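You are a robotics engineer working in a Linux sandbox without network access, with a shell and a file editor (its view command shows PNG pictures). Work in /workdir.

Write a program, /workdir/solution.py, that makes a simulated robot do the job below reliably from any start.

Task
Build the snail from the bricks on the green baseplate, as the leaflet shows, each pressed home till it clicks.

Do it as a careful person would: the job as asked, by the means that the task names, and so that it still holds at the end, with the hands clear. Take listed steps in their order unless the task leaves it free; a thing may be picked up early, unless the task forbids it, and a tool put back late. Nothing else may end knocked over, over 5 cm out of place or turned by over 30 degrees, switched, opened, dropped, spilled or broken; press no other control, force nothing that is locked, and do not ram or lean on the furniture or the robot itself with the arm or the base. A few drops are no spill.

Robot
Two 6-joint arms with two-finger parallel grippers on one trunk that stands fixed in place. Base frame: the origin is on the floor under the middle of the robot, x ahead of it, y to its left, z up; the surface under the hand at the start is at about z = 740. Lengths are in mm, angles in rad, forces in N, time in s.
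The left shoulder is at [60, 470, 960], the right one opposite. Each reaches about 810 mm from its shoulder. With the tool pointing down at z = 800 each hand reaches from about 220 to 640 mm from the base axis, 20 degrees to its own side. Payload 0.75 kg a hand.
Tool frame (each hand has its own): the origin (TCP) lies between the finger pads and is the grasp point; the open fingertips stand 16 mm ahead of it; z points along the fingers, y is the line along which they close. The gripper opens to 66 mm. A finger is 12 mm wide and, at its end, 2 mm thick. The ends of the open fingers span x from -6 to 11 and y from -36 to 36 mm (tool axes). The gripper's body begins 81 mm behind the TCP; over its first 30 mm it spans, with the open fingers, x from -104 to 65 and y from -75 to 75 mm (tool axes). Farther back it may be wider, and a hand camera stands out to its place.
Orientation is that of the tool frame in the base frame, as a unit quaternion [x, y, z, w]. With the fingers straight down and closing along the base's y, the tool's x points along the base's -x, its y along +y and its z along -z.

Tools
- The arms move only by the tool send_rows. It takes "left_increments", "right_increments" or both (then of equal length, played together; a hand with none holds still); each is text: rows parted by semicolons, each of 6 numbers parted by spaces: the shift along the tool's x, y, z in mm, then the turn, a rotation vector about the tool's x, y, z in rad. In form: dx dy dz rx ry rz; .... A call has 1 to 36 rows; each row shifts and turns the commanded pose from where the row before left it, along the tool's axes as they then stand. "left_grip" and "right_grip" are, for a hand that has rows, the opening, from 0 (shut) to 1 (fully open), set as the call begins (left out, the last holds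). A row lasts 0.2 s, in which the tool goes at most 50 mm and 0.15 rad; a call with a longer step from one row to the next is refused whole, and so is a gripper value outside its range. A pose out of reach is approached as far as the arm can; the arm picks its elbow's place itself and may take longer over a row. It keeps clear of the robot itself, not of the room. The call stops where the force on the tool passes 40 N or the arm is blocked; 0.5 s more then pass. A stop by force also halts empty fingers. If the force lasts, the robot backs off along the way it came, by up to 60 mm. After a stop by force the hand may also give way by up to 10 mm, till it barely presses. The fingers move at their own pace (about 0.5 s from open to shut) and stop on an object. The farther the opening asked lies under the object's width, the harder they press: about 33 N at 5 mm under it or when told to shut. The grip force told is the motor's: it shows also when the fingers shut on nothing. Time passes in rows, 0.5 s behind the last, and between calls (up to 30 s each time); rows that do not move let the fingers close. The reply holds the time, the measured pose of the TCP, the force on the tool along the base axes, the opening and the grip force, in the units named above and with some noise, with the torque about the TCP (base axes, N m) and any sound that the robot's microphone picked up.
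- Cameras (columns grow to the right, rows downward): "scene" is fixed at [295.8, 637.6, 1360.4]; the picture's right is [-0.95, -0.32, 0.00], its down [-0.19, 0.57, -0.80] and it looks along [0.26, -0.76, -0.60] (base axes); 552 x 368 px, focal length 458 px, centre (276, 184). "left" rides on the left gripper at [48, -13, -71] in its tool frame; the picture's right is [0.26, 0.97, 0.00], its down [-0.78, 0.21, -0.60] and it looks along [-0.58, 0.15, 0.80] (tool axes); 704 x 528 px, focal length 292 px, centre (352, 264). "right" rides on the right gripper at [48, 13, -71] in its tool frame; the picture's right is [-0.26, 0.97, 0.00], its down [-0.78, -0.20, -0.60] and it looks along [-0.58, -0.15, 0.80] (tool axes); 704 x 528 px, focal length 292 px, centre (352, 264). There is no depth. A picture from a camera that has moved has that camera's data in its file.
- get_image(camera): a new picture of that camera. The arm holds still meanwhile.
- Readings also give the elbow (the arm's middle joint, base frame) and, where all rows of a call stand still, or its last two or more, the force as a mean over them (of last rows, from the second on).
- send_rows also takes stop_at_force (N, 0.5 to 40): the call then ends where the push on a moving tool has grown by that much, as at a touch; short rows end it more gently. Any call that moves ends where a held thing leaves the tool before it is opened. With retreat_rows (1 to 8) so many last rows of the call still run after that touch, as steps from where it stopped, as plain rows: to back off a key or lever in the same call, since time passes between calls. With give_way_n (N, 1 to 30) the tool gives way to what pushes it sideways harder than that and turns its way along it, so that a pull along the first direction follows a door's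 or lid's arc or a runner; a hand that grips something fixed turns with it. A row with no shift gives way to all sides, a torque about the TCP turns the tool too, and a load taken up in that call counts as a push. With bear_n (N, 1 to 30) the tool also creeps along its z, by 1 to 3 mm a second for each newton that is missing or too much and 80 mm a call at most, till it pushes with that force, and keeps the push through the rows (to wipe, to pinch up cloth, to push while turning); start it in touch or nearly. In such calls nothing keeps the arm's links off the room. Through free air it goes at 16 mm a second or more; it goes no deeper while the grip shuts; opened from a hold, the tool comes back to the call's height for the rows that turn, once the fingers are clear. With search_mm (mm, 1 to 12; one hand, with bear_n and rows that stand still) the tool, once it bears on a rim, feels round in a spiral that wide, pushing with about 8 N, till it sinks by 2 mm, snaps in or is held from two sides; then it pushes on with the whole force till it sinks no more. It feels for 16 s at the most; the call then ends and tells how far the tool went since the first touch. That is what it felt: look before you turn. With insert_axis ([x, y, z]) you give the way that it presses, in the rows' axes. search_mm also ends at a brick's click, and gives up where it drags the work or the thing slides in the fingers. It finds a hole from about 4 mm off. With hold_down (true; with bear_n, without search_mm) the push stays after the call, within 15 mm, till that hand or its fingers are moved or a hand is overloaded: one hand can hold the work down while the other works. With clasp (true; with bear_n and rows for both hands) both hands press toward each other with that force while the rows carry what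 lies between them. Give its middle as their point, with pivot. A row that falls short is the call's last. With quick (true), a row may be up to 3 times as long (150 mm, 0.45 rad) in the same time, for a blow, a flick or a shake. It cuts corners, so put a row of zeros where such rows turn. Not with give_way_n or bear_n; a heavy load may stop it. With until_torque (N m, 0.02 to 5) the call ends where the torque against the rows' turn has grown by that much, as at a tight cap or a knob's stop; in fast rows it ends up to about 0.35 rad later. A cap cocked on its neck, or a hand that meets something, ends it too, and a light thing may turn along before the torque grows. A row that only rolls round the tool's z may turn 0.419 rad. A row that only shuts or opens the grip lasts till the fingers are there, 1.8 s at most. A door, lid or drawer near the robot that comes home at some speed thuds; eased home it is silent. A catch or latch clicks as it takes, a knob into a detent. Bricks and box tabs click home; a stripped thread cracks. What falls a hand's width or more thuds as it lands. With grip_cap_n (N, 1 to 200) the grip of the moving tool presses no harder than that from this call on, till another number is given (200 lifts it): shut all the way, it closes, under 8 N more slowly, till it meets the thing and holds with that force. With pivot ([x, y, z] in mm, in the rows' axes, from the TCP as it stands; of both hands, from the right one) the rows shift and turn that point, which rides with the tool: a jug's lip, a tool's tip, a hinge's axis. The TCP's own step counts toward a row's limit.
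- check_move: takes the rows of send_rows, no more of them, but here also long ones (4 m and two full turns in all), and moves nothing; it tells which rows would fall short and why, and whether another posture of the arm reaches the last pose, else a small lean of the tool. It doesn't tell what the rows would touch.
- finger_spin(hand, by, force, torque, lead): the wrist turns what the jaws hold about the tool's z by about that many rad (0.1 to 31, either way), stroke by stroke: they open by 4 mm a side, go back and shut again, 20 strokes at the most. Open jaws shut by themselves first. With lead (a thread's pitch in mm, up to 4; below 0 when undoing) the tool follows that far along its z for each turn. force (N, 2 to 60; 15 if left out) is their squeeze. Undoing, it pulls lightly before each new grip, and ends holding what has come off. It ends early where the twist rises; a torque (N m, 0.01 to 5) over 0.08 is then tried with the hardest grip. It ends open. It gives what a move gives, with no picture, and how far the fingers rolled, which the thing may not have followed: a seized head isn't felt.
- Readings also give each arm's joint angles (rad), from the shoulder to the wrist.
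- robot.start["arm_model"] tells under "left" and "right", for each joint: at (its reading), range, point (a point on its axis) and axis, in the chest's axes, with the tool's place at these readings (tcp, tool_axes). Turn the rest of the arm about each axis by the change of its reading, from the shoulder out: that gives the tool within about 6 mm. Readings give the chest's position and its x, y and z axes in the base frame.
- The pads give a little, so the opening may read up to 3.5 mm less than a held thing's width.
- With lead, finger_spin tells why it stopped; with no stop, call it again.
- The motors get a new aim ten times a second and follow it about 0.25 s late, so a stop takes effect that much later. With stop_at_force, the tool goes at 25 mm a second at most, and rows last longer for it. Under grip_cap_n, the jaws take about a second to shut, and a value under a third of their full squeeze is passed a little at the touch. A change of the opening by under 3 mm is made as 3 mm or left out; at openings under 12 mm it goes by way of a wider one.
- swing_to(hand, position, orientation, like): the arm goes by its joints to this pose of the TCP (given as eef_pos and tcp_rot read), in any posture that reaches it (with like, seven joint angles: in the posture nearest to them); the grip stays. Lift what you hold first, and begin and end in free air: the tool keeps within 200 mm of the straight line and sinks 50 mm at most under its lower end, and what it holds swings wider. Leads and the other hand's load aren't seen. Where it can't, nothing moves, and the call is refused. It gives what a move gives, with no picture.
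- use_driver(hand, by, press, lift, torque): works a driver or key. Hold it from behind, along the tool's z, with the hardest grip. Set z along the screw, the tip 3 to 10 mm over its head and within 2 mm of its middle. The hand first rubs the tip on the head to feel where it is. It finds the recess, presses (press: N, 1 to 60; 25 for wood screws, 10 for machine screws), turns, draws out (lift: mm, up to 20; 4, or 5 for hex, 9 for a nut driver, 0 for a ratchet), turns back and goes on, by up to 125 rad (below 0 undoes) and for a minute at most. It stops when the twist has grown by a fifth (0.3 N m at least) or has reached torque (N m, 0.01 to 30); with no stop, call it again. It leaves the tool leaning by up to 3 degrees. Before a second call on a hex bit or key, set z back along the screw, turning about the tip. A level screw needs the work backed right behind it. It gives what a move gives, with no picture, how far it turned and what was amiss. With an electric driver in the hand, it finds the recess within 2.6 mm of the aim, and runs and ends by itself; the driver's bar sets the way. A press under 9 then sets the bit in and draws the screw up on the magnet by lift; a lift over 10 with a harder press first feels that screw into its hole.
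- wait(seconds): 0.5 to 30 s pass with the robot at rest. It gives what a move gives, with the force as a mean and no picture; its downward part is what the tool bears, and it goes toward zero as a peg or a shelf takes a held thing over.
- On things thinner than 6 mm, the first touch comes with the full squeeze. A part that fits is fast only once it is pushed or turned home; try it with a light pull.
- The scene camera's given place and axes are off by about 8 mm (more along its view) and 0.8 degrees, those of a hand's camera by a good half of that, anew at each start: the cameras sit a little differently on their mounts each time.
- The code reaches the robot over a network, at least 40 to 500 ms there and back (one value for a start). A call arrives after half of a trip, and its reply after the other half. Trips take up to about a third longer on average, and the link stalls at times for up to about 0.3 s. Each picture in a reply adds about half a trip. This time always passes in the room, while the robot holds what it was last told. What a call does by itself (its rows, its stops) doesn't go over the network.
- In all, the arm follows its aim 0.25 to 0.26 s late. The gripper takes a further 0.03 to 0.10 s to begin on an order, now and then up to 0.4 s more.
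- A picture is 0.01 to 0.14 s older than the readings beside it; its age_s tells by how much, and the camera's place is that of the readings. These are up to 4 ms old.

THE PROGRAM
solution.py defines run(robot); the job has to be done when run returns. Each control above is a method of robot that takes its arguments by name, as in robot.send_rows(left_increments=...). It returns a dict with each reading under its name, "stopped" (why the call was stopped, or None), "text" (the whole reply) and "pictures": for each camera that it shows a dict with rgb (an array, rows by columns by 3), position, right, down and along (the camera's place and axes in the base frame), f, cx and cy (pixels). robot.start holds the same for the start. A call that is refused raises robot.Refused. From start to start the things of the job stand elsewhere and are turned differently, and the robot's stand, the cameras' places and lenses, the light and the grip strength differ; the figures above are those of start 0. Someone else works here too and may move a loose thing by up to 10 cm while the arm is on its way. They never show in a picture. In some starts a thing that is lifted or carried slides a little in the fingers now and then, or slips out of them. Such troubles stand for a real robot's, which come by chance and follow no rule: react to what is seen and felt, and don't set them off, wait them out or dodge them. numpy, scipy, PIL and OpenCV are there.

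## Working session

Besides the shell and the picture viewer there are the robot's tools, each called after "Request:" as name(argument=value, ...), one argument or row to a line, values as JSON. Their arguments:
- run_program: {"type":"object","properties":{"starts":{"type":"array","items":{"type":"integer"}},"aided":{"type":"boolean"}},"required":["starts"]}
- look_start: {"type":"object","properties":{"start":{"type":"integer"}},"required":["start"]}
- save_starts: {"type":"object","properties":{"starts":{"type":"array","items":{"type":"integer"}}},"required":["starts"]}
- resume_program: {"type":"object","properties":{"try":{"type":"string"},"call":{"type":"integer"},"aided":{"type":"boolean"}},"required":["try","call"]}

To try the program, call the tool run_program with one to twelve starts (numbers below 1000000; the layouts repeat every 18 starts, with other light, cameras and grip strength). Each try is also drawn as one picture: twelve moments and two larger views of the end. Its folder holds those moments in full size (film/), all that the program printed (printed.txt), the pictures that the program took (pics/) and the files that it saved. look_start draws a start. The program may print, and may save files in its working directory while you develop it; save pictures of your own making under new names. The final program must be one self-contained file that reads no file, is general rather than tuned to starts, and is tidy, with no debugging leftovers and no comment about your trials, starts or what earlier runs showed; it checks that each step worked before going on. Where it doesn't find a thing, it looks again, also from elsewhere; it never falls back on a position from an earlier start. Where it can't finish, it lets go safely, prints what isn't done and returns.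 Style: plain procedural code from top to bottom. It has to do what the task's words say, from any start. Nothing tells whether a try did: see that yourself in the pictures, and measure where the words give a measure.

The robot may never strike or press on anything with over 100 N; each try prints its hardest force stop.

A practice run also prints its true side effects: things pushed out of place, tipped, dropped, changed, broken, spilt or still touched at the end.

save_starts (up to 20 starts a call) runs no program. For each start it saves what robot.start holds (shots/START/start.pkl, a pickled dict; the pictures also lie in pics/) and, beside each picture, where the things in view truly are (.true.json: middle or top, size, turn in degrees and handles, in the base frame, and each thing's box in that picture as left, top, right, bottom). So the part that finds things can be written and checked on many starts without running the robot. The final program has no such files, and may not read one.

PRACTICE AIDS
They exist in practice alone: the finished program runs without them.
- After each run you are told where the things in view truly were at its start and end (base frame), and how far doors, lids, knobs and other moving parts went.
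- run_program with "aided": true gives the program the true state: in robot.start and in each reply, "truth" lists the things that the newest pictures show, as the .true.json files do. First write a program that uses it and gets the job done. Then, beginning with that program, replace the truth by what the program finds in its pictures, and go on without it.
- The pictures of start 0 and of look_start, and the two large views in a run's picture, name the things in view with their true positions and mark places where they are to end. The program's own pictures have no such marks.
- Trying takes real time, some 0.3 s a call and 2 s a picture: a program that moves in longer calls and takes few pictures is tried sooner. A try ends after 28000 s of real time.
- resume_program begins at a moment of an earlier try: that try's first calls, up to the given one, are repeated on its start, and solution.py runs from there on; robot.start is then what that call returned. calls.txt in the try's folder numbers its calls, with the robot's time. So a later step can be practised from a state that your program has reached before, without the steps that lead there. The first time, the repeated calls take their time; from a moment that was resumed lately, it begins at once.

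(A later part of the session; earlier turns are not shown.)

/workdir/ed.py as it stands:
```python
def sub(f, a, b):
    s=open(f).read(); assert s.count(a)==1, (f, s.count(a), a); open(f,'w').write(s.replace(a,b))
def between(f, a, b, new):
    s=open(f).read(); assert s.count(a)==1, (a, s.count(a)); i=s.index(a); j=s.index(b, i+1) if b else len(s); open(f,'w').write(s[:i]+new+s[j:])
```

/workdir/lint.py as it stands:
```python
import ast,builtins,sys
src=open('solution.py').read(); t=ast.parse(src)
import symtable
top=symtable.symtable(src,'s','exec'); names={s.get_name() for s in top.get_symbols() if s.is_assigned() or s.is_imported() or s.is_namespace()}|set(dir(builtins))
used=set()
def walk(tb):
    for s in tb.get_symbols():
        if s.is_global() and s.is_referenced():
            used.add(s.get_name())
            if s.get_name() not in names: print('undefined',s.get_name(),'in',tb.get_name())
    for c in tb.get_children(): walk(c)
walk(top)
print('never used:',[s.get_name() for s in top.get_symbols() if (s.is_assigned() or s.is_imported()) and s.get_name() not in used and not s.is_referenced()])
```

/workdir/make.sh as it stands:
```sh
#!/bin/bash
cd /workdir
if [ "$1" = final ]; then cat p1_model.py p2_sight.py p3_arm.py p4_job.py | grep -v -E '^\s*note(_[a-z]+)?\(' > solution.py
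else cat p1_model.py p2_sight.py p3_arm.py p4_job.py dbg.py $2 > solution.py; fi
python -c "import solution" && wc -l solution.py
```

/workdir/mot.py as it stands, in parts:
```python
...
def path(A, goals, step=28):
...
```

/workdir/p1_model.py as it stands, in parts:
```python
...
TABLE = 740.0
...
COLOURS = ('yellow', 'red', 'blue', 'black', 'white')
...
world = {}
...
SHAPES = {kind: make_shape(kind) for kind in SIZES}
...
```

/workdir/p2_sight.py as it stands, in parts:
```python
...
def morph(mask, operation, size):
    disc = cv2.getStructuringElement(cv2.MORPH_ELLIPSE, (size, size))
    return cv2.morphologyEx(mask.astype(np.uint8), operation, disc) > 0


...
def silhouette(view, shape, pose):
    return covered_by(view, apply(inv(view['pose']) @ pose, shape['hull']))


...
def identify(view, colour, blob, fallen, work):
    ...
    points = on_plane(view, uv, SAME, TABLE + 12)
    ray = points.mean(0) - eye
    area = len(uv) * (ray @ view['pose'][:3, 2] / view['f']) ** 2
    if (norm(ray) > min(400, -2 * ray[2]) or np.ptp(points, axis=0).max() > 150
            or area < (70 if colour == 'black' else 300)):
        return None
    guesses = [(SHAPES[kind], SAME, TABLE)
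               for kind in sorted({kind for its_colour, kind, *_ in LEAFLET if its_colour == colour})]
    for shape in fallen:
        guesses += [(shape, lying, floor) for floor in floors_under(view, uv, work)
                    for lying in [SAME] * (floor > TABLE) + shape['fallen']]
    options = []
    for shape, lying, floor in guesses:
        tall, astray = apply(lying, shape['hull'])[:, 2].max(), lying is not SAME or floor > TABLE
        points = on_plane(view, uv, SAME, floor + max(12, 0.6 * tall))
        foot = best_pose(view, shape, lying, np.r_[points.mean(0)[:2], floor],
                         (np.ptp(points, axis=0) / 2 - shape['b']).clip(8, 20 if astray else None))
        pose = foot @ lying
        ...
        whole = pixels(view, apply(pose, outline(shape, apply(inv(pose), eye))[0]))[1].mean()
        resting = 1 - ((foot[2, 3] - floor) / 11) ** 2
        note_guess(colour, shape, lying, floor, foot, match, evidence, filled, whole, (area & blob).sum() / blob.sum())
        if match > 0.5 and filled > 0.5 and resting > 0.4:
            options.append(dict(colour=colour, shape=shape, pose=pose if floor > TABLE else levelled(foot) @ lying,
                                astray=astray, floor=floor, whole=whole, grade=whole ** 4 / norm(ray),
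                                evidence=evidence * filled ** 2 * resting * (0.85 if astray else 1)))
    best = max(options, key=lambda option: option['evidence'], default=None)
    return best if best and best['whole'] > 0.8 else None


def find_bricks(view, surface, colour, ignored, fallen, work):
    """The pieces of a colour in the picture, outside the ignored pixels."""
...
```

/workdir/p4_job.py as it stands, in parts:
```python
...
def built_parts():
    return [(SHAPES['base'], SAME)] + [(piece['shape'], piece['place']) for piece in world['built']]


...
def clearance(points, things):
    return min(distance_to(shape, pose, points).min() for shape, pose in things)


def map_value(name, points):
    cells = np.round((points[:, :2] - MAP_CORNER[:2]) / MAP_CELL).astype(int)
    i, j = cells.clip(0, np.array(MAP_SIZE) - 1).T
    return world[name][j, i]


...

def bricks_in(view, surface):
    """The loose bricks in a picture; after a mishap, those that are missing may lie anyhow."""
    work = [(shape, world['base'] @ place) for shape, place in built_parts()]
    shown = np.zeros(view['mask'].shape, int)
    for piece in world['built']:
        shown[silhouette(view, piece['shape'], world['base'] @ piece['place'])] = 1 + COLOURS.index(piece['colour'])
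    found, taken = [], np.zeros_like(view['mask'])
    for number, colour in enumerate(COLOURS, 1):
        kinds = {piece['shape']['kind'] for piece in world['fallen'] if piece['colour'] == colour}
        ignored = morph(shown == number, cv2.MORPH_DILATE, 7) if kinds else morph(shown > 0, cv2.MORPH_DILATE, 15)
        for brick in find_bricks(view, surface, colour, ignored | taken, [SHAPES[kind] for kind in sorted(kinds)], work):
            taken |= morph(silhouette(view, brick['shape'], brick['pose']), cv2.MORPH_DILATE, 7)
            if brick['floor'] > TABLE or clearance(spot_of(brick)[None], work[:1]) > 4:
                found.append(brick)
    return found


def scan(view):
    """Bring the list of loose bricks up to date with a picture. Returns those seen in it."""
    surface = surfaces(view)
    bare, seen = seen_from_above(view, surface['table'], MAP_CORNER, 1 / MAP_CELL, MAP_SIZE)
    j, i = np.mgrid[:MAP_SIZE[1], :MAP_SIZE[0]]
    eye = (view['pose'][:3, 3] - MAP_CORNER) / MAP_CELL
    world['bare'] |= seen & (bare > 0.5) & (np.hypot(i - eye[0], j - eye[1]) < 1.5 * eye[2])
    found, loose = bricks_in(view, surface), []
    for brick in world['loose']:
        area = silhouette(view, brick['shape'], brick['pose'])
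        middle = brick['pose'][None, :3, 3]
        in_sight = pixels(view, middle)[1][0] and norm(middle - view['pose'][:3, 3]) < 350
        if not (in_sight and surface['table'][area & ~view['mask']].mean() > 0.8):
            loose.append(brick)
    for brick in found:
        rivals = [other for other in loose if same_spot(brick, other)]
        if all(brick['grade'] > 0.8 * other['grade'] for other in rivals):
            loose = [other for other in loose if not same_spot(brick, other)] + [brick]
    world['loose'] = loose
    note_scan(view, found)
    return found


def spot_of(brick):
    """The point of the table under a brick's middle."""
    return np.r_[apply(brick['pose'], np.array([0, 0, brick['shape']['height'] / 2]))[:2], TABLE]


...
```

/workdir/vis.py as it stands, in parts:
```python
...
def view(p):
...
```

View /workdir/v/ph.jpg

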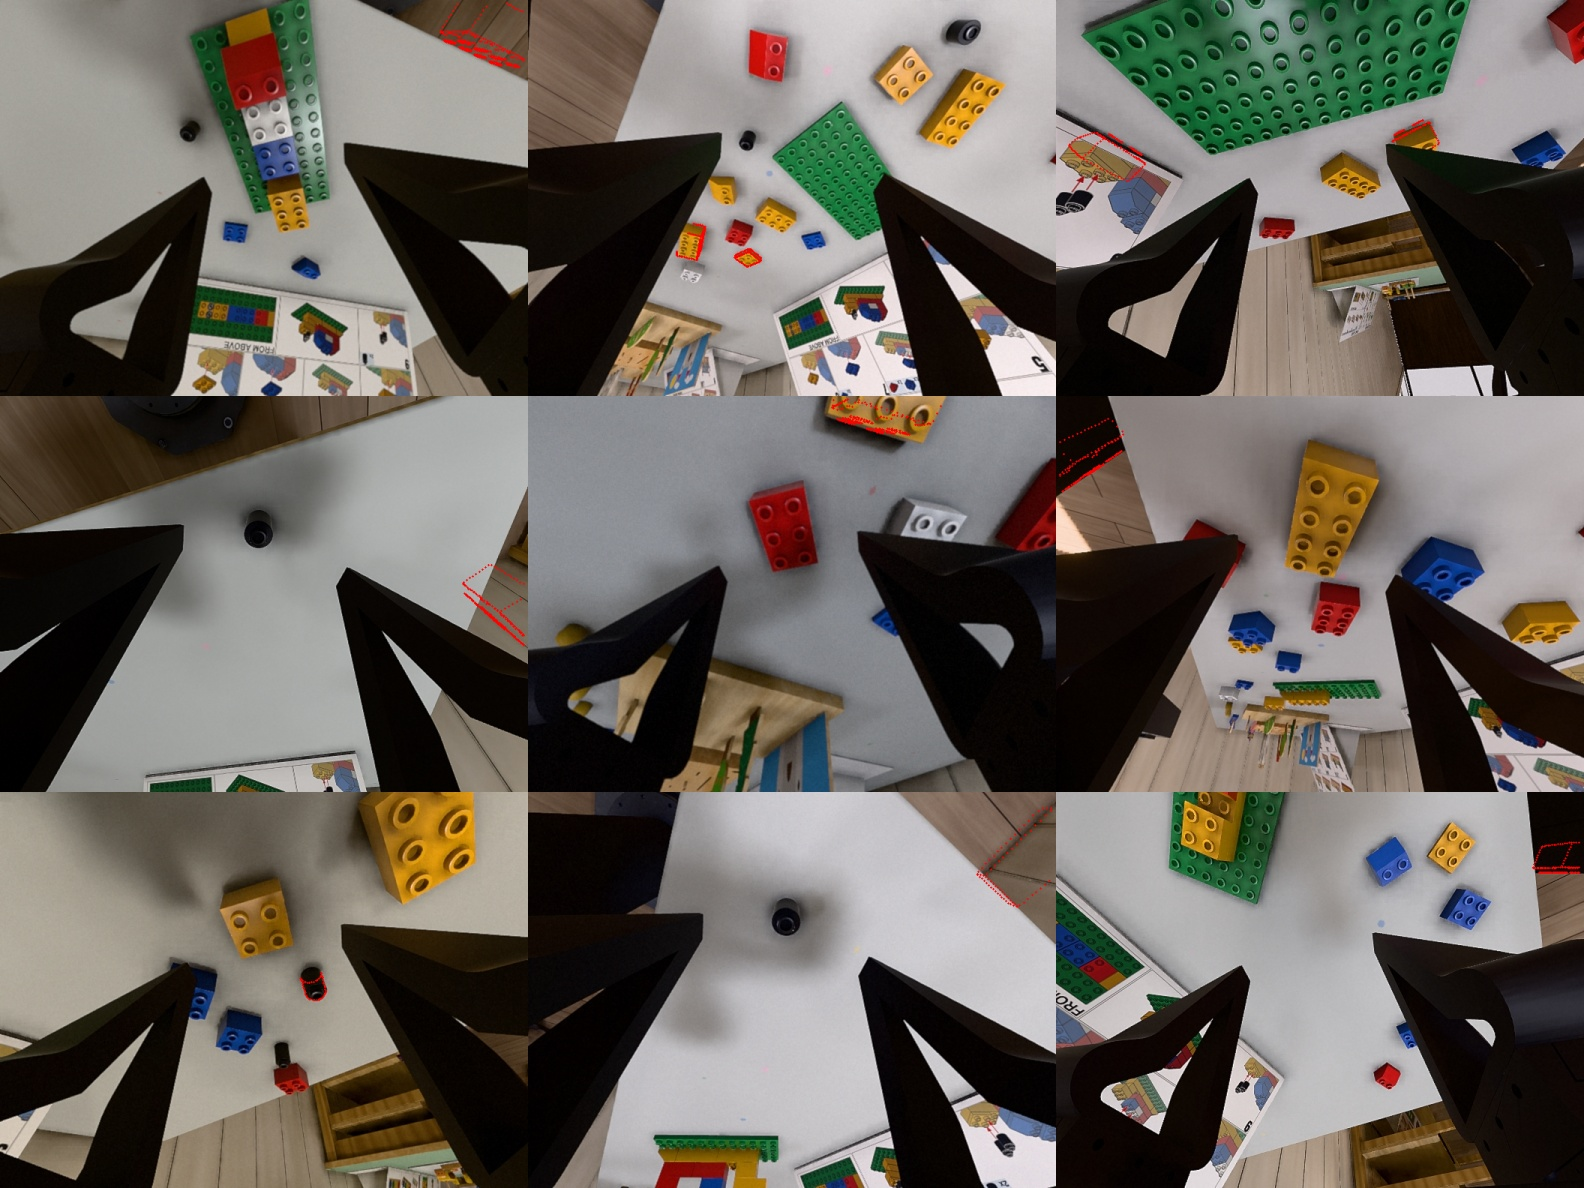

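```bash
cd /workdir; cat > v/e5.py <<'EOF'
import sys; sys.path.insert(0, '/workdir')
from ed import sub, between
f = 'p2_sight.py'
sub(f, "    for shape in fallen:\n", "    for shape in fallen if norm(ray) < 300 else []:\n")
sub(f, "return best if best and best['whole'] > 0.8 else None", "return best if best and best['whole'] > (0.9 if best['astray'] else 0.8) else None")
f = 'p4_job.py'
between(f, 'def bricks_in', 'def scan', '''def bricks_in(view, surface):
    """The loose bricks in a picture; those of the fallen sorts may lie anyhow."""
    work = [(shape, world['base'] @ place) for shape, place in built_parts()]
    snail = np.zeros(view['mask'].shape, int)
    for piece, (shape, pose) in zip(world['built'], work[1:]):
        snail[silhouette(view, shape, pose)] = 1 + COLOURS.index(piece['colour'])
    found, taken = [], np.zeros_like(view['mask'])
    for number, colour in enumerate(COLOURS, 1):
        kinds = {piece['shape']['kind'] for piece in world['fallen'] if piece['colour'] == colour}
        fallen = [SHAPES[kind] for kind in sorted(kinds)]
        ignored = morph(snail == number if fallen else snail > 0, cv2.MORPH_DILATE, 7 if fallen else 15)
        for brick in find_bricks(view, surface, colour, ignored | taken, fallen, work):
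            taken |= morph(silhouette(view, brick['shape'], brick['pose']), cv2.MORPH_DILATE, 7)
            spot = spot_of(brick)[None]
            on_table = not brick['astray'] or map_value('room', spot)[0] > 0
            if brick['floor'] > TABLE or (on_table and clearance(spot, work[:1]) > 4):
                found.append(brick)
    return found


''')
EOF
python v/e5.py; ./make.sh dev v/x_drop.py && python lint.py
```

```text
2042 solution.py
never used: ['make_shape']
```

Request:
run_program(
  starts=[0,2,5,9,10,13],
  aided=true,
)

```text
start 0: the program ran to its end; ended at 1449 s after 690 calls; force stops 0; side effects: none; picture: runs/031_start0/film.png
truly, at the start (base frame, mm): green base plate middle [528.0, -85.0, 745.0], turned 89.0 degrees; yellow two-by-two sloped brick middle [422.0, -338.0, 752.0], turned -4.0 degrees; yellow two-by-four brick middle [396.0, 85.0, 752.0], turned -80.0 degrees; yellow two-by-four brick middle [510.0, -346.0, 752.0], turned 68.0 degrees; red two-by-three brick middle [485.0, 58.0, 752.0], turned 89.0 degrees; red two-by-three brick middle [432.0, -50.0, 752.0], turned 151.0 degrees; yellow two-by-two brick middle [497.0, 224.0, 752.0], turned 24.0 degrees; red two-by-two brick middle [369.0, -30.0, 752.0], turned 168.0 degrees; white two-by-two brick middle [533.0, -262.0, 752.0], turned 180.0 degrees; blue two-by-two brick middle [494.0, 169.0, 752.0], turned -98.0 degrees; yellow two-by-three brick middle [671.0, -372.0, 752.0], turned 66.0 degrees; red two-by-two sloped brick middle [537.0, 72.0, 752.0], turned -157.0 degrees; blue two-by-two brick middle [679.0, 220.0, 752.0], turned -57.0 degrees; blue two-by-two sloped brick middle [642.0, -100.0, 752.0], turned -23.0 degrees;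 blue two-by-two building plate middle [602.0, -225.0, 745.0], turned 7.0 degrees; yellow two-by-two building plate middle [389.0, -152.0, 745.0], turned -83.0 degrees
truly, at the end (base frame, mm): green base plate middle [462.0, -216.0, 745.0], turned 33.0 degrees; yellow two-by-two sloped brick middle [395.0, -259.0, 758.0], turned -147.0 degrees; yellow two-by-four brick middle [433.0, -59.0, 775.0], turned -74.0 degrees; yellow two-by-four brick middle [435.0, -233.0, 758.0], turned 33.0 degrees; red two-by-three brick middle [485.0, 58.0, 752.0], turned 89.0 degrees; red two-by-three brick middle [423.0, -52.0, 752.0], turned 164.0 degrees; yellow two-by-two brick middle [497.0, 224.0, 752.0], turned 24.0 degrees; red two-by-two brick middle [369.0, -30.0, 752.0], turned 168.0 degrees; white two-by-two brick middle [533.0, -262.0, 752.0], turned 180.0 degrees; blue two-by-two brick middle [494.0, 169.0, 752.0], turned -98.0 degrees; yellow two-by-three brick middle [671.0, -372.0, 752.0], turned 66.0 degrees; red two-by-two sloped brick middle [537.0, 72.0, 752.0], turned -157.0 degrees; blue two-by-two brick middle [679.0, 220.0, 752.0], turned -57.0 degrees; blue two-by-two sloped brick middle [642.0, -100.0, 752.0], turned -23.0 degrees; blue two-by-two building plate middle [602.0, -225.0, 745.0], turned 7.0 degrees; yellow two-by-two building plate middle [389.0, -152.0, 745.0], turned -83.0 degrees
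Not built in: yellow 2x4
Not built in: red 2x3
Not built in: red 2x3
Not built in: yellow 2x2
Not built in: red 2x2
Not built in: white 2x2
Not built in: blue 2x2
Not built in: yellow 2x3
Not built in: red slope
Not built in: blue 2x2
Not built in: blue slope
Not built in: blue plate
Not built in: yellow plate
Not built in: black round
Not built in: black round

start 2: the program ran to its end; ended at 2349 s after 1102 calls; force stops 1, the hardest at 40 N; side effects: none; picture: runs/031_start2/film.png
truly, at the start (base frame, mm): green base plate middle [515.0, -185.0, 745.0], turned 83.0 degrees; yellow two-by-two sloped brick middle [652.0, -256.0, 752.0], turned -5.0 degrees; yellow two-by-four brick middle [452.0, 80.0, 752.0], turned -146.0 degrees; yellow two-by-four brick middle [505.0, -399.0, 752.0], turned 173.0 degrees; red two-by-three brick middle [393.0, 160.0, 752.0], turned 134.0 degrees; red two-by-three brick middle [630.0, -75.0, 752.0], turned -106.0 degrees; yellow two-by-two brick middle [480.0, -45.0, 752.0], turned -117.0 degrees; red two-by-two brick middle [593.0, 132.0, 752.0], turned -103.0 degrees; white two-by-two brick middle [635.0, -337.0, 752.0], turned 104.0 degrees; blue two-by-two brick middle [555.0, -39.0, 752.0], turned -155.0 degrees; yellow two-by-three brick middle [400.0, -26.0, 752.0], turned 84.0 degrees; red two-by-two sloped brick middle [389.0, -127.0, 752.0], turned -13.0 degrees; blue two-by-two brick middle [566.0, 20.0, 752.0], turned 113.0 degrees; blue two-by-two sloped brick middle [563.0, -452.0, 752.0], turned -3.0 degrees; blue two-by-two building plate middle [423.0, -489.0, 745.0], turned 0.0 degrees; yellow two-by-two building plate middle [388.0, -289.0, 745.0], turned -146.0 degrees
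truly, at the end (base frame, mm): green base plate middle [467.0, -255.0, 745.0], turned 40.0 degrees; yellow two-by-two sloped brick middle [405.0, -306.0, 758.0], turned -140.0 degrees; yellow two-by-four brick middle [492.0, -235.0, 758.0], turned -140.0 degrees; yellow two-by-four brick middle [442.0, -276.0, 758.0], turned -140.0 degrees; red two-by-three brick middle [461.0, -260.0, 777.0], turned -141.0 degrees; red two-by-three brick middle [424.0, -291.0, 777.0], turned -140.0 degrees; yellow two-by-two brick middle [475.0, -444.0, 756.0], turned 94.0 degrees; white two-by-two brick middle [635.0, -337.0, 752.0], turned 104.0 degrees; yellow two-by-three brick middle [400.0, -26.0, 752.0], turned 84.0 degrees; red two-by-two sloped brick middle [389.0, -127.0, 752.0], turned -13.0 degrees; blue two-by-two sloped brick middle [563.0, -452.0, 752.0], turned -3.0 degrees; blue two-by-two building plate middle [423.0, -489.0, 745.0], turned 0.0 degrees; yellow two-by-two building plate middle [380.0, -346.0, 745.0], turned -159.0 degrees; black round brick middle [485.0, 18.0, 752.0], turned 23.0 degrees; post knob middle [397.0, -660.0, 750.0], turned 0.0 degrees; post knob middle [397.0, -716.0, 750.0], turned 0.0 degrees
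Not built in: yellow 2x2
Not built in: red 2x2
Not built in: white 2x2
Not built in: blue 2x2
Not built in: yellow 2x3
Not built in: red slope
Not built in: blue 2x2
Not built in: blue slope
Not built in: blue plate
Not built in: yellow plate
Not built in: black round
Not built in: black round

start 5: the program ran to its end; ended at 1803 s after 995 calls; force stops 1, the hardest at 41 N; side effects: none; picture: runs/031_start5/film.png
truly, at the start (base frame, mm): green base plate middle [517.0, -57.0, 745.0], turned 33.0 degrees; yellow two-by-two sloped brick middle [478.0, -217.0, 752.0], turned -136.0 degrees; yellow two-by-four brick middle [336.0, 107.0, 752.0], turned 95.0 degrees; yellow two-by-four brick middle [304.0, -180.0, 752.0], turned -86.0 degrees; red two-by-three brick middle [552.0, 213.0, 752.0], turned 87.0 degrees; red two-by-three brick middle [374.0, 28.0, 752.0], turned 100.0 degrees; yellow two-by-two brick middle [532.0, 83.0, 752.0], turned 31.0 degrees; red two-by-two brick middle [277.0, 53.0, 752.0], turned 164.0 degrees; white two-by-two brick middle [384.0, -186.0, 752.0], turned 52.0 degrees; blue two-by-two brick middle [313.0, -40.0, 752.0], turned -141.0 degrees; yellow two-by-three brick middle [403.0, -414.0, 752.0], turned -162.0 degrees; red two-by-two sloped brick middle [482.0, 168.0, 752.0], turned -158.0 degrees; blue two-by-two brick middle [418.0, 100.0, 752.0], turned -88.0 degrees; blue two-by-two sloped brick middle [368.0, -122.0, 752.0], turned -86.0 degrees; blue two-by-two building plate middle [321.0, -308.0, 745.0], turned 85.0 degrees; yellow two-by-two building plate middle [309.0, -102.0, 745.0], turned -59.0 degrees
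truly, at the end (base frame, mm): green base plate middle [473.0, -253.0, 745.0], turned 39.0 degrees; yellow two-by-two sloped brick middle [411.0, -304.0, 758.0], turned -141.0 degrees; yellow two-by-four brick middle [498.0, -233.0, 758.0], turned 39.0 degrees; yellow two-by-four brick middle [448.0, -273.0, 758.0], turned -141.0 degrees; red two-by-three brick middle [467.0, -258.0, 777.0], turned 39.0 degrees; red two-by-three brick middle [430.0, -289.0, 777.0], turned 40.0 degrees; yellow two-by-two brick middle [510.0, -223.0, 777.0], turned 39.0 degrees; red two-by-two brick middle [413.0, -302.0, 801.0], turned 130.0 degrees; white two-by-two brick middle [348.0, -246.0, 752.0], turned 54.0 degrees; blue two-by-two brick middle [313.0, -40.0, 752.0], turned -141.0 degrees; yellow two-by-three brick middle [403.0, -414.0, 752.0], turned -162.0 degrees; red two-by-two sloped brick middle [482.0, 168.0, 752.0], turned -158.0 degrees; blue two-by-two brick middle [418.0, 100.0, 752.0], turned -88.0 degrees; blue two-by-two sloped brick middle [368.0, -122.0, 752.0], turned -86.0 degrees; blue two-by-two building plate middle [321.0, -308.0, 745.0], turned 85.0 degrees; yellow two-by-two building plate middle [309.0, -102.0, 745.0], turned -59.0 degrees
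Not built in: red 2x2
Not built in: white 2x2
Not built in: blue 2x2
Not built in: yellow 2x3
Not built in: red slope
Not built in: blue 2x2
Not built in: blue slope
Not built in: blue plate
Not built in: yellow plate
Not built in: black round
Not built in: black round

start 9: the program ran to its end; ended at 1788 s after 858 calls; force stops 0; side effects: none; picture: runs/031_start9/film.png
truly, at the start (base frame, mm): green base plate middle [547.0, -5.0, 745.0], turned 174.0 degrees; yellow two-by-two sloped brick middle [516.0, -487.0, 752.0], turned 162.0 degrees; yellow two-by-four brick middle [357.0, -118.0, 752.0], turned 44.0 degrees; yellow two-by-four brick middle [338.0, -420.0, 752.0], turned 99.0 degrees; red two-by-three brick middle [480.0, -104.0, 752.0], turned -49.0 degrees; red two-by-three brick middle [446.0, -289.0, 752.0], turned 175.0 degrees; yellow two-by-two brick middle [617.0, 98.0, 752.0], turned 167.0 degrees; red two-by-two brick middle [361.0, 81.0, 752.0], turned 54.0 degrees; white two-by-two brick middle [546.0, -191.0, 752.0], turned 83.0 degrees; blue two-by-two brick middle [451.0, 159.0, 752.0], turned -48.0 degrees; yellow two-by-three brick middle [487.0, -216.0, 752.0], turned -13.0 degrees; red two-by-two sloped brick middle [482.0, 94.0, 752.0], turned -81.0 degrees; blue two-by-two brick middle [336.0, -22.0, 752.0], turned 68.0 degrees; blue two-by-two sloped brick middle [615.0, -244.0, 752.0], turned -5.0 degrees; blue two-by-two building plate middle [463.0, -352.0, 745.0], turned 12.0 degrees; yellow two-by-two building plate middle [337.0, -245.0, 745.0], turned 126.0 degrees
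truly, at the end (base frame, mm): 
Not built in: yellow 2x4
Not built in: red 2x3
Not built in: red 2x3
Not built in: yellow 2x2
Not built in: red 2x2
Not built in: white 2x2
Not built in: blue 2x2
Not built in: yellow 2x3
Not built in: red slope
Not built in: blue 2x2
Not built in: blue slope
Not built in: blue plate
Not built in: yellow plate
Not built in: black round
Not built in: black round

start 10: the program ran to its end; ended at 938 s after 440 calls; force stops 0; side effects: none; picture: runs/031_start10/film.png
truly, at the start (base frame, mm): green base plate middle [379.0, -121.0, 745.0], turned 12.0 degrees; yellow two-by-two sloped brick middle [327.0, -483.0, 752.0], turned -25.0 degrees; yellow two-by-four brick middle [380.0, 126.0, 752.0], turned -4.0 degrees; yellow two-by-four brick middle [364.0, -328.0, 752.0], turned -134.0 degrees; red two-by-three brick middle [536.0, 96.0, 752.0], turned 6.0 degrees; red two-by-three brick middle [534.0, -97.0, 752.0], turned 162.0 degrees; yellow two-by-two brick middle [515.0, 164.0, 752.0], turned -58.0 degrees; red two-by-two brick middle [400.0, -7.0, 752.0], turned -146.0 degrees; white two-by-two brick middle [422.0, -236.0, 752.0], turned -82.0 degrees; blue two-by-two brick middle [490.0, -234.0, 752.0], turned 152.0 degrees; yellow two-by-three brick middle [315.0, -235.0, 752.0], turned -107.0 degrees; red two-by-two sloped brick middle [269.0, 61.0, 752.0], turned -98.0 degrees; blue two-by-two brick middle [402.0, 187.0, 752.0], turned 67.0 degrees; blue two-by-two sloped brick middle [455.0, -414.0, 752.0], turned 79.0 degrees; yellow two-by-two building plate middle [514.0, -296.0, 745.0], turned 89.0 degrees; black round brick middle [407.0, 74.0, 752.0], turned -4.0 degrees
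truly, at the end (base frame, mm): 
Not built in: red 2x3
Not built in: yellow 2x2
Not built in: red 2x2
Not built in: white 2x2
Not built in: blue 2x2
Not built in: yellow 2x3
Not built in: red slope
Not built in: blue 2x2
Not built in: blue slope
Not built in: blue plate
Not built in: yellow plate
Not built in: black round
Not built in: black round

start 13: the program ran to its end; ended at 1168 s after 559 calls; force stops 8, the hardest at 92 N; side effects: none; picture: runs/031_start13/film.png
truly, at the start (base frame, mm): green base plate middle [447.0, -61.0, 745.0], turned 83.0 degrees; yellow two-by-two sloped brick middle [619.0, -295.0, 752.0], turned 156.0 degrees; yellow two-by-four brick middle [511.0, 188.0, 752.0], turned 31.0 degrees; yellow two-by-four brick middle [567.0, -170.0, 752.0], turned 66.0 degrees; red two-by-three brick middle [605.0, -77.0, 752.0], turned 152.0 degrees; red two-by-three brick middle [360.0, -236.0, 752.0], turned -15.0 degrees; yellow two-by-two brick middle [434.0, 129.0, 752.0], turned -119.0 degrees; red two-by-two brick middle [564.0, 3.0, 752.0], turned 34.0 degrees; white two-by-two brick middle [554.0, -266.0, 752.0], turned -132.0 degrees; blue two-by-two brick middle [322.0, -106.0, 752.0], turned -117.0 degrees; yellow two-by-three brick middle [434.0, -237.0, 752.0], turned 170.0 degrees; red two-by-two sloped brick middle [348.0, 80.0, 752.0], turned -90.0 degrees; blue two-by-two brick middle [411.0, 214.0, 752.0], turned -7.0 degrees; blue two-by-two sloped brick middle [338.0, -175.0, 752.0], turned -72.0 degrees; blue two-by-two building plate middle [594.0, -354.0, 745.0], turned 83.0 degrees; yellow two-by-two building plate middle [438.0, -343.0, 745.0], turned 35.0 degrees
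truly, at the end (base frame, mm): green base plate middle [416.0, -221.0, 745.0], turned 58.0 degrees; yellow two-by-two sloped brick middle [374.0, -289.0, 758.0], turned -122.0 degrees; yellow two-by-four brick middle [433.0, -194.0, 758.0], turned -122.0 degrees; yellow two-by-four brick middle [399.0, -248.0, 758.0], turned -122.0 degrees; red two-by-three brick middle [387.0, -268.0, 777.0], turned -122.0 degrees; red two-by-three brick middle [485.0, -408.0, 756.0], turned -82.0 degrees; yellow two-by-two brick middle [434.0, 129.0, 752.0], turned -119.0 degrees; red two-by-two brick middle [564.0, 3.0, 752.0], turned 34.0 degrees; white two-by-two brick middle [554.0, -266.0, 752.0], turned -132.0 degrees; blue two-by-two brick middle [322.0, -106.0, 752.0], turned -117.0 degrees; yellow two-by-three brick middle [497.0, -300.0, 752.0], turned -159.0 degrees; red two-by-two sloped brick middle [348.0, 80.0, 752.0], turned -90.0 degrees; blue two-by-two brick middle [411.0, 214.0, 752.0], turned -7.0 degrees; blue two-by-two sloped brick middle [338.0, -175.0, 752.0], turned -72.0 degrees; blue two-by-two building plate middle [594.0, -354.0, 745.0], turned 83.0 degrees; yellow two-by-two building plate middle [438.0, -343.0, 745.0], turned 35.0 degrees
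Not built in: red 2x3
Not built in: yellow 2x2
Not built in: red 2x2
Not built in: white 2x2
Not built in: blue 2x2
Not built in: yellow 2x3
Not built in: red slope
Not built in: blue 2x2
Not built in: blue slope
Not built in: blue plate
Not built in: yellow plate
Not built in: black round
Not built in: black round
```

```bash
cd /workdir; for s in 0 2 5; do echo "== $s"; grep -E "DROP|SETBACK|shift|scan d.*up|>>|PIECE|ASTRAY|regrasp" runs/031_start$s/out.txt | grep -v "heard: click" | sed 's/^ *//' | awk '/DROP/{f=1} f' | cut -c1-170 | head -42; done
```

```text
== 0
262 c129 DROP not reachable
262 c129 DROP yellow 2x4 share 0.90 lean -0.50 [506.8 -353.9 802.5]
264 c130 SETBACK dropped on purpose
276 c138    scan d5 k36 yellow 2x4 [512.8 -353.3 740.5] up [0.0 0.0 1.0] ev 228
280 c140    scan d6 k37 yellow 2x4 [513.2 -355.5 739.7] up [0.0 0.0 1.0] ev 224
287 c143    scan d7 k38 yellow 2x4 [512.1 -353.6 741.6] up [0.0 0.0 1.0] ev 221
334 c176 === PIECE 2 yellow 2x4
334 c176 shift right yellow 2x4 [391.9 75.6 739.8] to [600.0 -308.0 740.0] up 1.00 1.00
352 c185 DROP yellow 2x4 share 0.50 lean 0.00 [439.6 -69.0 819.4]
354 c186 SETBACK dropped on purpose
386 c209    scan d19 k52 yellow 2x4 [432.3 -58.1 744.5] up [0.0 0.0 1.0] ev 86
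412 c221    scan d25 k57 yellow 2x4 [433.3 -85.3 743.7] up [0.0 0.0 1.0] ev 106
437 c235    scan d30 k63 yellow 2x4 [442.9 -62.3 763.3] up [-0.0 0.0 -1.0] ev 26 ASTRAY
462 c247    scan d35 k68 yellow 2x4 [445.6 -94.0 741.2] up [0.0 0.0 1.0] ev 87
462 c247    scan d36 k68 yellow 2x4 [443.9 -82.9 744.6] up [0.0 0.0 1.0] ev 97
485 c261    scan d39 k74 yellow 2x4 [422.7 -35.0 743.7] up [0.0 0.0 1.0] ev 83
575 c300 shift right yellow 2x4 [422.7 -35.0 743.7] to [480.0 -332.0 740.0] up 1.00 1.00
579 c303 SETBACK the brick is not where it was
587 c307    scan d60 k92 red 2x3 [487.5 51.5 739.7] up [0.0 0.0 1.0] ev 146
610 c322    scan d64 k99 yellow 2x4 [423.1 -35.8 743.8] up [0.0 0.0 1.0] ev 83
610 c322    scan d65 k99 red 2x3 [486.6 51.4 740.0] up [0.0 0.0 1.0] ev 113
610 c322    scan d66 k99 red 2x3 [486.8 52.1 739.6] up [0.0 0.0 1.0] ev 139
610 c322    scan d67 k99 red 2x3 [486.8 51.6 739.6] up [0.0 0.0 1.0] ev 128
640 c334    scan d69 k104 red 2x3 [482.0 46.0 738.4] up [0.0 0.0 1.0] ev 81
640 c334    scan d70 k104 red 2x3 [481.9 46.2 737.8] up [0.0 0.0 1.0] ev 109
640 c334    scan d71 k104 red 2x3 [481.8 46.8 737.7] up [0.0 0.0 1.0] ev 128
640 c334    scan d72 k104 red 2x3 [482.4 48.3 739.5] up [0.0 0.0 1.0] ev 148
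656 c335 shift right yellow 2x4 [423.1 -35.8 743.8] to [480.0 -332.0 740.0] up 1.00 1.00
660 c338    scan d73 k105 red 2x3 [486.6 51.0 740.3] up [0.0 0.0 1.0] ev 160
660 c338 SETBACK the brick is not where it was
669 c342    scan d74 k106 red 2x3 [487.4 51.8 739.7] up [0.0 0.0 1.0] ev 144
691 c357    scan d81 k113 yellow 2x4 [443.0 -67.3 755.7] up [0.0 1.0 0.0] ev 107 ASTRAY; red 2x3 [487.1 51.3 739.7] up [0.0 0.0 1.0] ev 160
721 c369    scan d85 k118 red 2x3 [483.2 47.8 738.8] up [0.0 0.0 1.0] ev 144
721 c369    scan d86 k118 red 2x3 [482.7 49.3 738.8] up [0.0 0.0 1.0] ev 141
734 c370 shift right yellow 2x4 [443.0 -67.3 755.7] to [480.6 -341.6 756.8] up 0.00 0.00
739 c373 SETBACK the brick is not where it was
747 c377    scan d88 k120 yellow 2x4 [438.6 -64.3 762.5] up [-0.0 0.0 -1.0] ev 23 ASTRAY; red 2x3 [487.1 51.4 739.7] up [0.0 0.0 1.0] ev 145
769 c392    scan d94 k127 yellow 2x4 [432.4 -58.3 745.1] up [0.0 0.0 1.0] ev 80; red 2x3 [487.6 52.6 738.7] up [0.0 0.0 1.0] ev 125
769 c392    scan d95 k127 red 2x3 [487.4 51.6 738.6] up [0.0 0.0 1.0] ev 128
798 c404    scan d97 k132 red 2x3 [482.9 48.2 739.2] up [0.0 0.0 1.0] ev 72
798 c404    scan d98 k132 red 2x3 [483.0 48.2 738.2] up [0.0 0.0 1.0] ev 99
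798 c404    scan d99 k132 red 2x3 [482.7 47.7 738.3] up [0.0 0.0 1.0] ev 114
== 2
315 c160 DROP yellow 2x4 share 0.90 lean -0.50 [457.7 -281.4 813.9]
317 c161 SETBACK dropped on purpose
331 c169    scan d5 k40 yellow 2x4 [476.6 -265.7 752.6] up [0.0 -0.0 1.0] ev 99 ASTRAY
334 c171    scan d6 k41 yellow 2x4 [478.3 -268.0 750.8] up [0.0 -0.1 1.0] ev 173 ASTRAY
334 c171 shift right yellow 2x4 [478.3 -268.0 750.8] to [540.4 -332.9 742.9] up 0.99 0.99
339 c174    scan d7 k42 yellow 2x4 [475.9 -267.1 753.4] up [0.0 -0.0 1.0] ev 171 ASTRAY
339 c174 pick right yellow 2x4 [475.9 -267.1 753.4] off [-2.4 0.9 2.6 0.1 0.1 -0.0] lean 0.10 cost 41.35 ASTRAY
360 c187    scan d8 k43 yellow 2x4 [546.3 -333.2 741.4] up [0.0 0.0 1.0] ev 216
363 c190    scan d9 k44 yellow 2x4 [545.8 -333.6 742.4] up [0.0 0.0 1.0] ev 218
406 c221 === PIECE 2 yellow 2x4
406 c221 shift right yellow 2x4 [457.9 84.7 739.4] to [468.0 -116.0 740.0] up 1.00 1.00
496 c274 === PIECE 3 red 2x3
496 c274 shift right red 2x3 [634.6 -69.4 740.7] to [588.0 -284.0 740.0] up 1.00 1.00
513 c283 DROP red 2x3 share 0.50 lean 0.25 [523.0 -182.8 831.3]
515 c284 SETBACK dropped on purpose
528 c292    scan d20 k58 red 2x3 [565.4 -133.3 740.0] up [0.0 0.0 1.0] ev 136
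532 c294    scan d21 k59 red 2x3 [566.5 -131.7 739.8] up [0.0 0.0 1.0] ev 133
532 c294 shift right red 2x3 [565.4 -133.3 740.0] to [480.0 -116.0 740.0] up 1.00 1.00
538 c297    scan d22 k60 red 2x3 [564.2 -133.7 742.0] up [0.0 0.0 1.0] ev 182
562 c311    scan d23 k61 red 2x3 [482.4 -114.2 741.6] up [0.0 0.0 1.0] ev 175
615 c349 === PIECE 4 red 2x3
615 c349 shift right red 2x3 [600.0 -116.0 740.0] to [480.0 -116.0 740.0] up 1.00 1.00
621 c352 SETBACK the brick is not where it was
637 c359 shift left red 2x3 [400.0 165.2 739.2] to [384.0 100.0 740.0] up 1.00 1.00
667 c374 shift right red 2x3 [384.0 100.0 740.0] to [468.0 -116.0 740.0] up 1.00 1.00
735 c418 === PIECE 5 yellow 2x2
735 c418 shift right yellow 2x2 [483.2 -40.0 740.2] to [468.0 -68.0 740.0] up 1.00 1.00
754 c427 DROP yellow 2x2 share 0.50 lean -0.50 [496.2 -134.1 840.1]
756 c428 SETBACK dropped on purpose
770 c436    scan d36 k81 yellow 2x2 [544.6 -88.8 762.0] up [-0.0 0.0 -1.0] ev 46 ASTRAY
774 c438 shift right yellow 2x2 [544.6 -88.8 762.0] to [501.6 -451.6 758.1] up -1.00 -0.07
786 c441    scan d38 k83 yellow 2x2 [539.6 -88.5 764.2] up [-0.0 0.0 -1.0] ev 50 ASTRAY
786 c441 pick right yellow 2x2 [539.6 -88.5 764.2] off [-5.0 0.3 2.2 -0.0 -0.0 -0.0] lean 0.70 cost 59.49 ASTRAY
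816 c455    scan d39 k84 yellow 2x2 [487.3 -451.5 756.7] up [0.0 1.0 0.0] ev 30 ASTRAY
816 c455 shift right yellow 2x2 [487.3 -451.5 756.7] to [492.0 -452.7 742.1] up 0.00 1.00
821 c458    scan d40 k85 yellow 2x2 [483.3 -452.3 756.5] up [0.0 1.0 0.0] ev 42 ASTRAY
821 c458 pick right yellow 2x2 [483.3 -452.3 756.5] off [-4.1 -0.8 -0.2 0.0 0.0 0.0] lean 0.75 cost 47.45 ASTRAY
856 c472    scan d41 k86 yellow 2x2 [498.5 -450.6 765.0] up [-0.0 0.0 -1.0] ev 41 ASTRAY
856 c472 shift right yellow 2x2 [498.5 -450.6 765.0] to [489.6 -439.3 758.1] up -1.00 -0.07
867 c475    scan d42 k87 yellow 2x2 [498.2 -449.2 765.1] up [-0.0 0.0 -1.0] ev 48 ASTRAY
867 c475 pick right yellow 2x2 [498.2 -449.2 765.1] off [-0.3 1.5 0.1 0.0 0.0 0.0] lean 0.70 cost 57.21 ASTRAY
894 c488    scan d43 k88 yellow 2x2 [471.9 -439.2 756.3] up [0.0 1.0 0.0] ev 27 ASTRAY
== 5
253 c118 DROP yellow slope share 1.00 lean 0.70 [421.5 -293.2 814.5]
255 c119 SETBACK dropped on purpose
268 c127    scan d4 k38 yellow slope [371.7 -332.1 753.8] up [-0.6 0.0 -0.8] ev 52 ASTRAY; white 2x2 [343.0 -246.2 741.1] up [0.0 0.0 1.0] ev 91
272 c129 shift right yellow slope [371.7 -332.1 753.8] to [581.3 -2.0 755.7] up -0.76 0.35
282 c132    scan d6 k40 yellow slope [369.9 -334.0 754.9] up [-0.6 0.0 -0.8] ev 45 ASTRAY; white 2x2 [342.0 -247.9 741.2] up [0.0 0.0 1.0] ev 113
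282 c132 pick right yellow slope [369.9 -334.0 754.9] off [-1.8 -1.9 1.2 0.0 -0.0 -0.0] lean 0.91 cost 97.24 ASTRAY
316 c146    scan d7 k41 yellow slope [581.2 -8.1 755.7] up [1.0 0.0 0.0] ev 35 ASTRAY
316 c146 shift right yellow slope [581.2 -8.1 755.7] to [450.1 32.4 756.8] up 0.00 0.00
323 c149    scan d8 k42 yellow slope [582.5 -7.3 756.0] up [-0.6 0.0 -0.8] ev 37 ASTRAY
323 c149 pick right yellow slope [582.5 -7.3 756.0] off [1.3 0.8 0.4 2.3 1.6 -1.3] lean 0.83 cost 53.19 ASTRAY
323 c149 shift right yellow slope [582.5 -7.3 756.0] to [467.5 33.8 756.5] up -0.76 -0.76
329 c152    scan d9 k43 yellow slope [581.7 -7.6 755.4] up [-0.6 0.0 -0.8] ev 29 ASTRAY
329 c152 pick right yellow slope [581.7 -7.6 755.4] off [-0.8 -0.3 -0.6 -0.0 0.0 0.0] lean 0.10 cost 49.94 ASTRAY
356 c165    scan d10 k44 yellow slope [470.9 37.3 754.6] up [-0.6 0.0 -0.8] ev 48 ASTRAY
364 c166 shift left yellow slope [470.9 37.3 754.6] to [390.1 203.2 753.7] up -0.76 0.59
371 c169 SETBACK the brick is not where it was
381 c173    scan d12 k46 yellow slope [468.5 35.3 754.3] up [-0.6 0.0 -0.8] ev 48 ASTRAY
394 c177 shift left yellow slope [468.5 35.3 754.3] to [485.6 22.6 756.0] up -0.76 0.30
402 c180    scan d14 k48 yellow slope [468.4 37.1 755.6] up [-0.6 0.0 -0.8] ev 43 ASTRAY
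402 c180 pick left yellow slope [468.4 37.1 755.6] off [-0.1 1.8 1.3 -0.0 -0.0 -0.0] lean 0.95 cost 109.78 ASTRAY
430 c193    scan d15 k49 yellow slope [492.8 9.5 754.5] up [-0.6 0.0 -0.8] ev 38 ASTRAY
430 c193 shift left yellow slope [492.8 9.5 754.5] to [428.2 -3.1 756.5] up -0.76 -0.76
435 c196    scan d16 k50 yellow slope [491.2 11.1 755.7] up [-0.6 0.0 -0.8] ev 30 ASTRAY
435 c196 pick left yellow slope [491.2 11.1 755.7] off [-1.5 1.6 1.1 0.0 -0.0 -0.0] lean 0.39 cost 18.13 ASTRAY
441 c199 regrasp [0.1 -2.6 3.7] [0.4 -25.0 -10.3 -2.3 1.4 3.7]
463 c214    scan d17 k51 yellow slope [429.9 -7.4 755.4] up [-0.6 0.0 -0.8] ev 40 ASTRAY
470 c215 shift right yellow slope [429.9 -7.4 755.4] to [570.4 10.7 753.7] up -0.76 0.59
477 c218    scan d18 k52 yellow slope [433.1 -7.5 753.5] up [-0.6 0.0 -0.8] ev 46 ASTRAY
477 c218 pick right yellow slope [433.1 -7.5 753.5] off [3.1 -0.1 -1.9 0.0 -0.0 -0.0] lean 0.99 cost 59.16 ASTRAY
505 c231    scan d19 k53 yellow slope [581.0 24.7 738.2] up [0.0 0.0 1.0] ev 71
505 c231 shift right yellow slope [581.0 24.7 738.2] to [468.0 -92.0 740.0] up 1.00 1.00
512 c234    scan d20 k54 yellow slope [577.4 23.6 739.7] up [0.0 0.0 1.0] ev 106
550 c250    scan d21 k55 yellow slope [469.4 -90.3 740.5] up [0.0 0.0 1.0] ev 89
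591 c277 === PIECE 1 yellow 2x4
642 c311    >> ['stopped in row 2 (right hand): the force on the tool passed its limit at 41 N (the readings are from after the stop); the commanded pose is now the measu
647 c315 === PIECE 2 yellow 2x4
653 c316 shift left yellow 2x4 [328.3 102.1 739.5] to [432.0 -32.0 740.0] up 1.00 1.00
695 c337 regrasp [1.5 3.3 1.8] [-1.4 -22.6 -4.5 2.2 0.3 -2.3]
709 c345 DROP yellow 2x4 share 0.00 lean -0.50 [438.9 -33.5 803.7]
711 c346 SETBACK dropped on purpose
726 c354    scan d32 k69 yellow 2x4 [434.6 -26.6 739.2] up [0.0 0.0 1.0] ev 197
738 c359    scan d34 k71 yellow 2x4 [434.0 -27.4 740.9] up [0.0 0.0 1.0] ev 222
```

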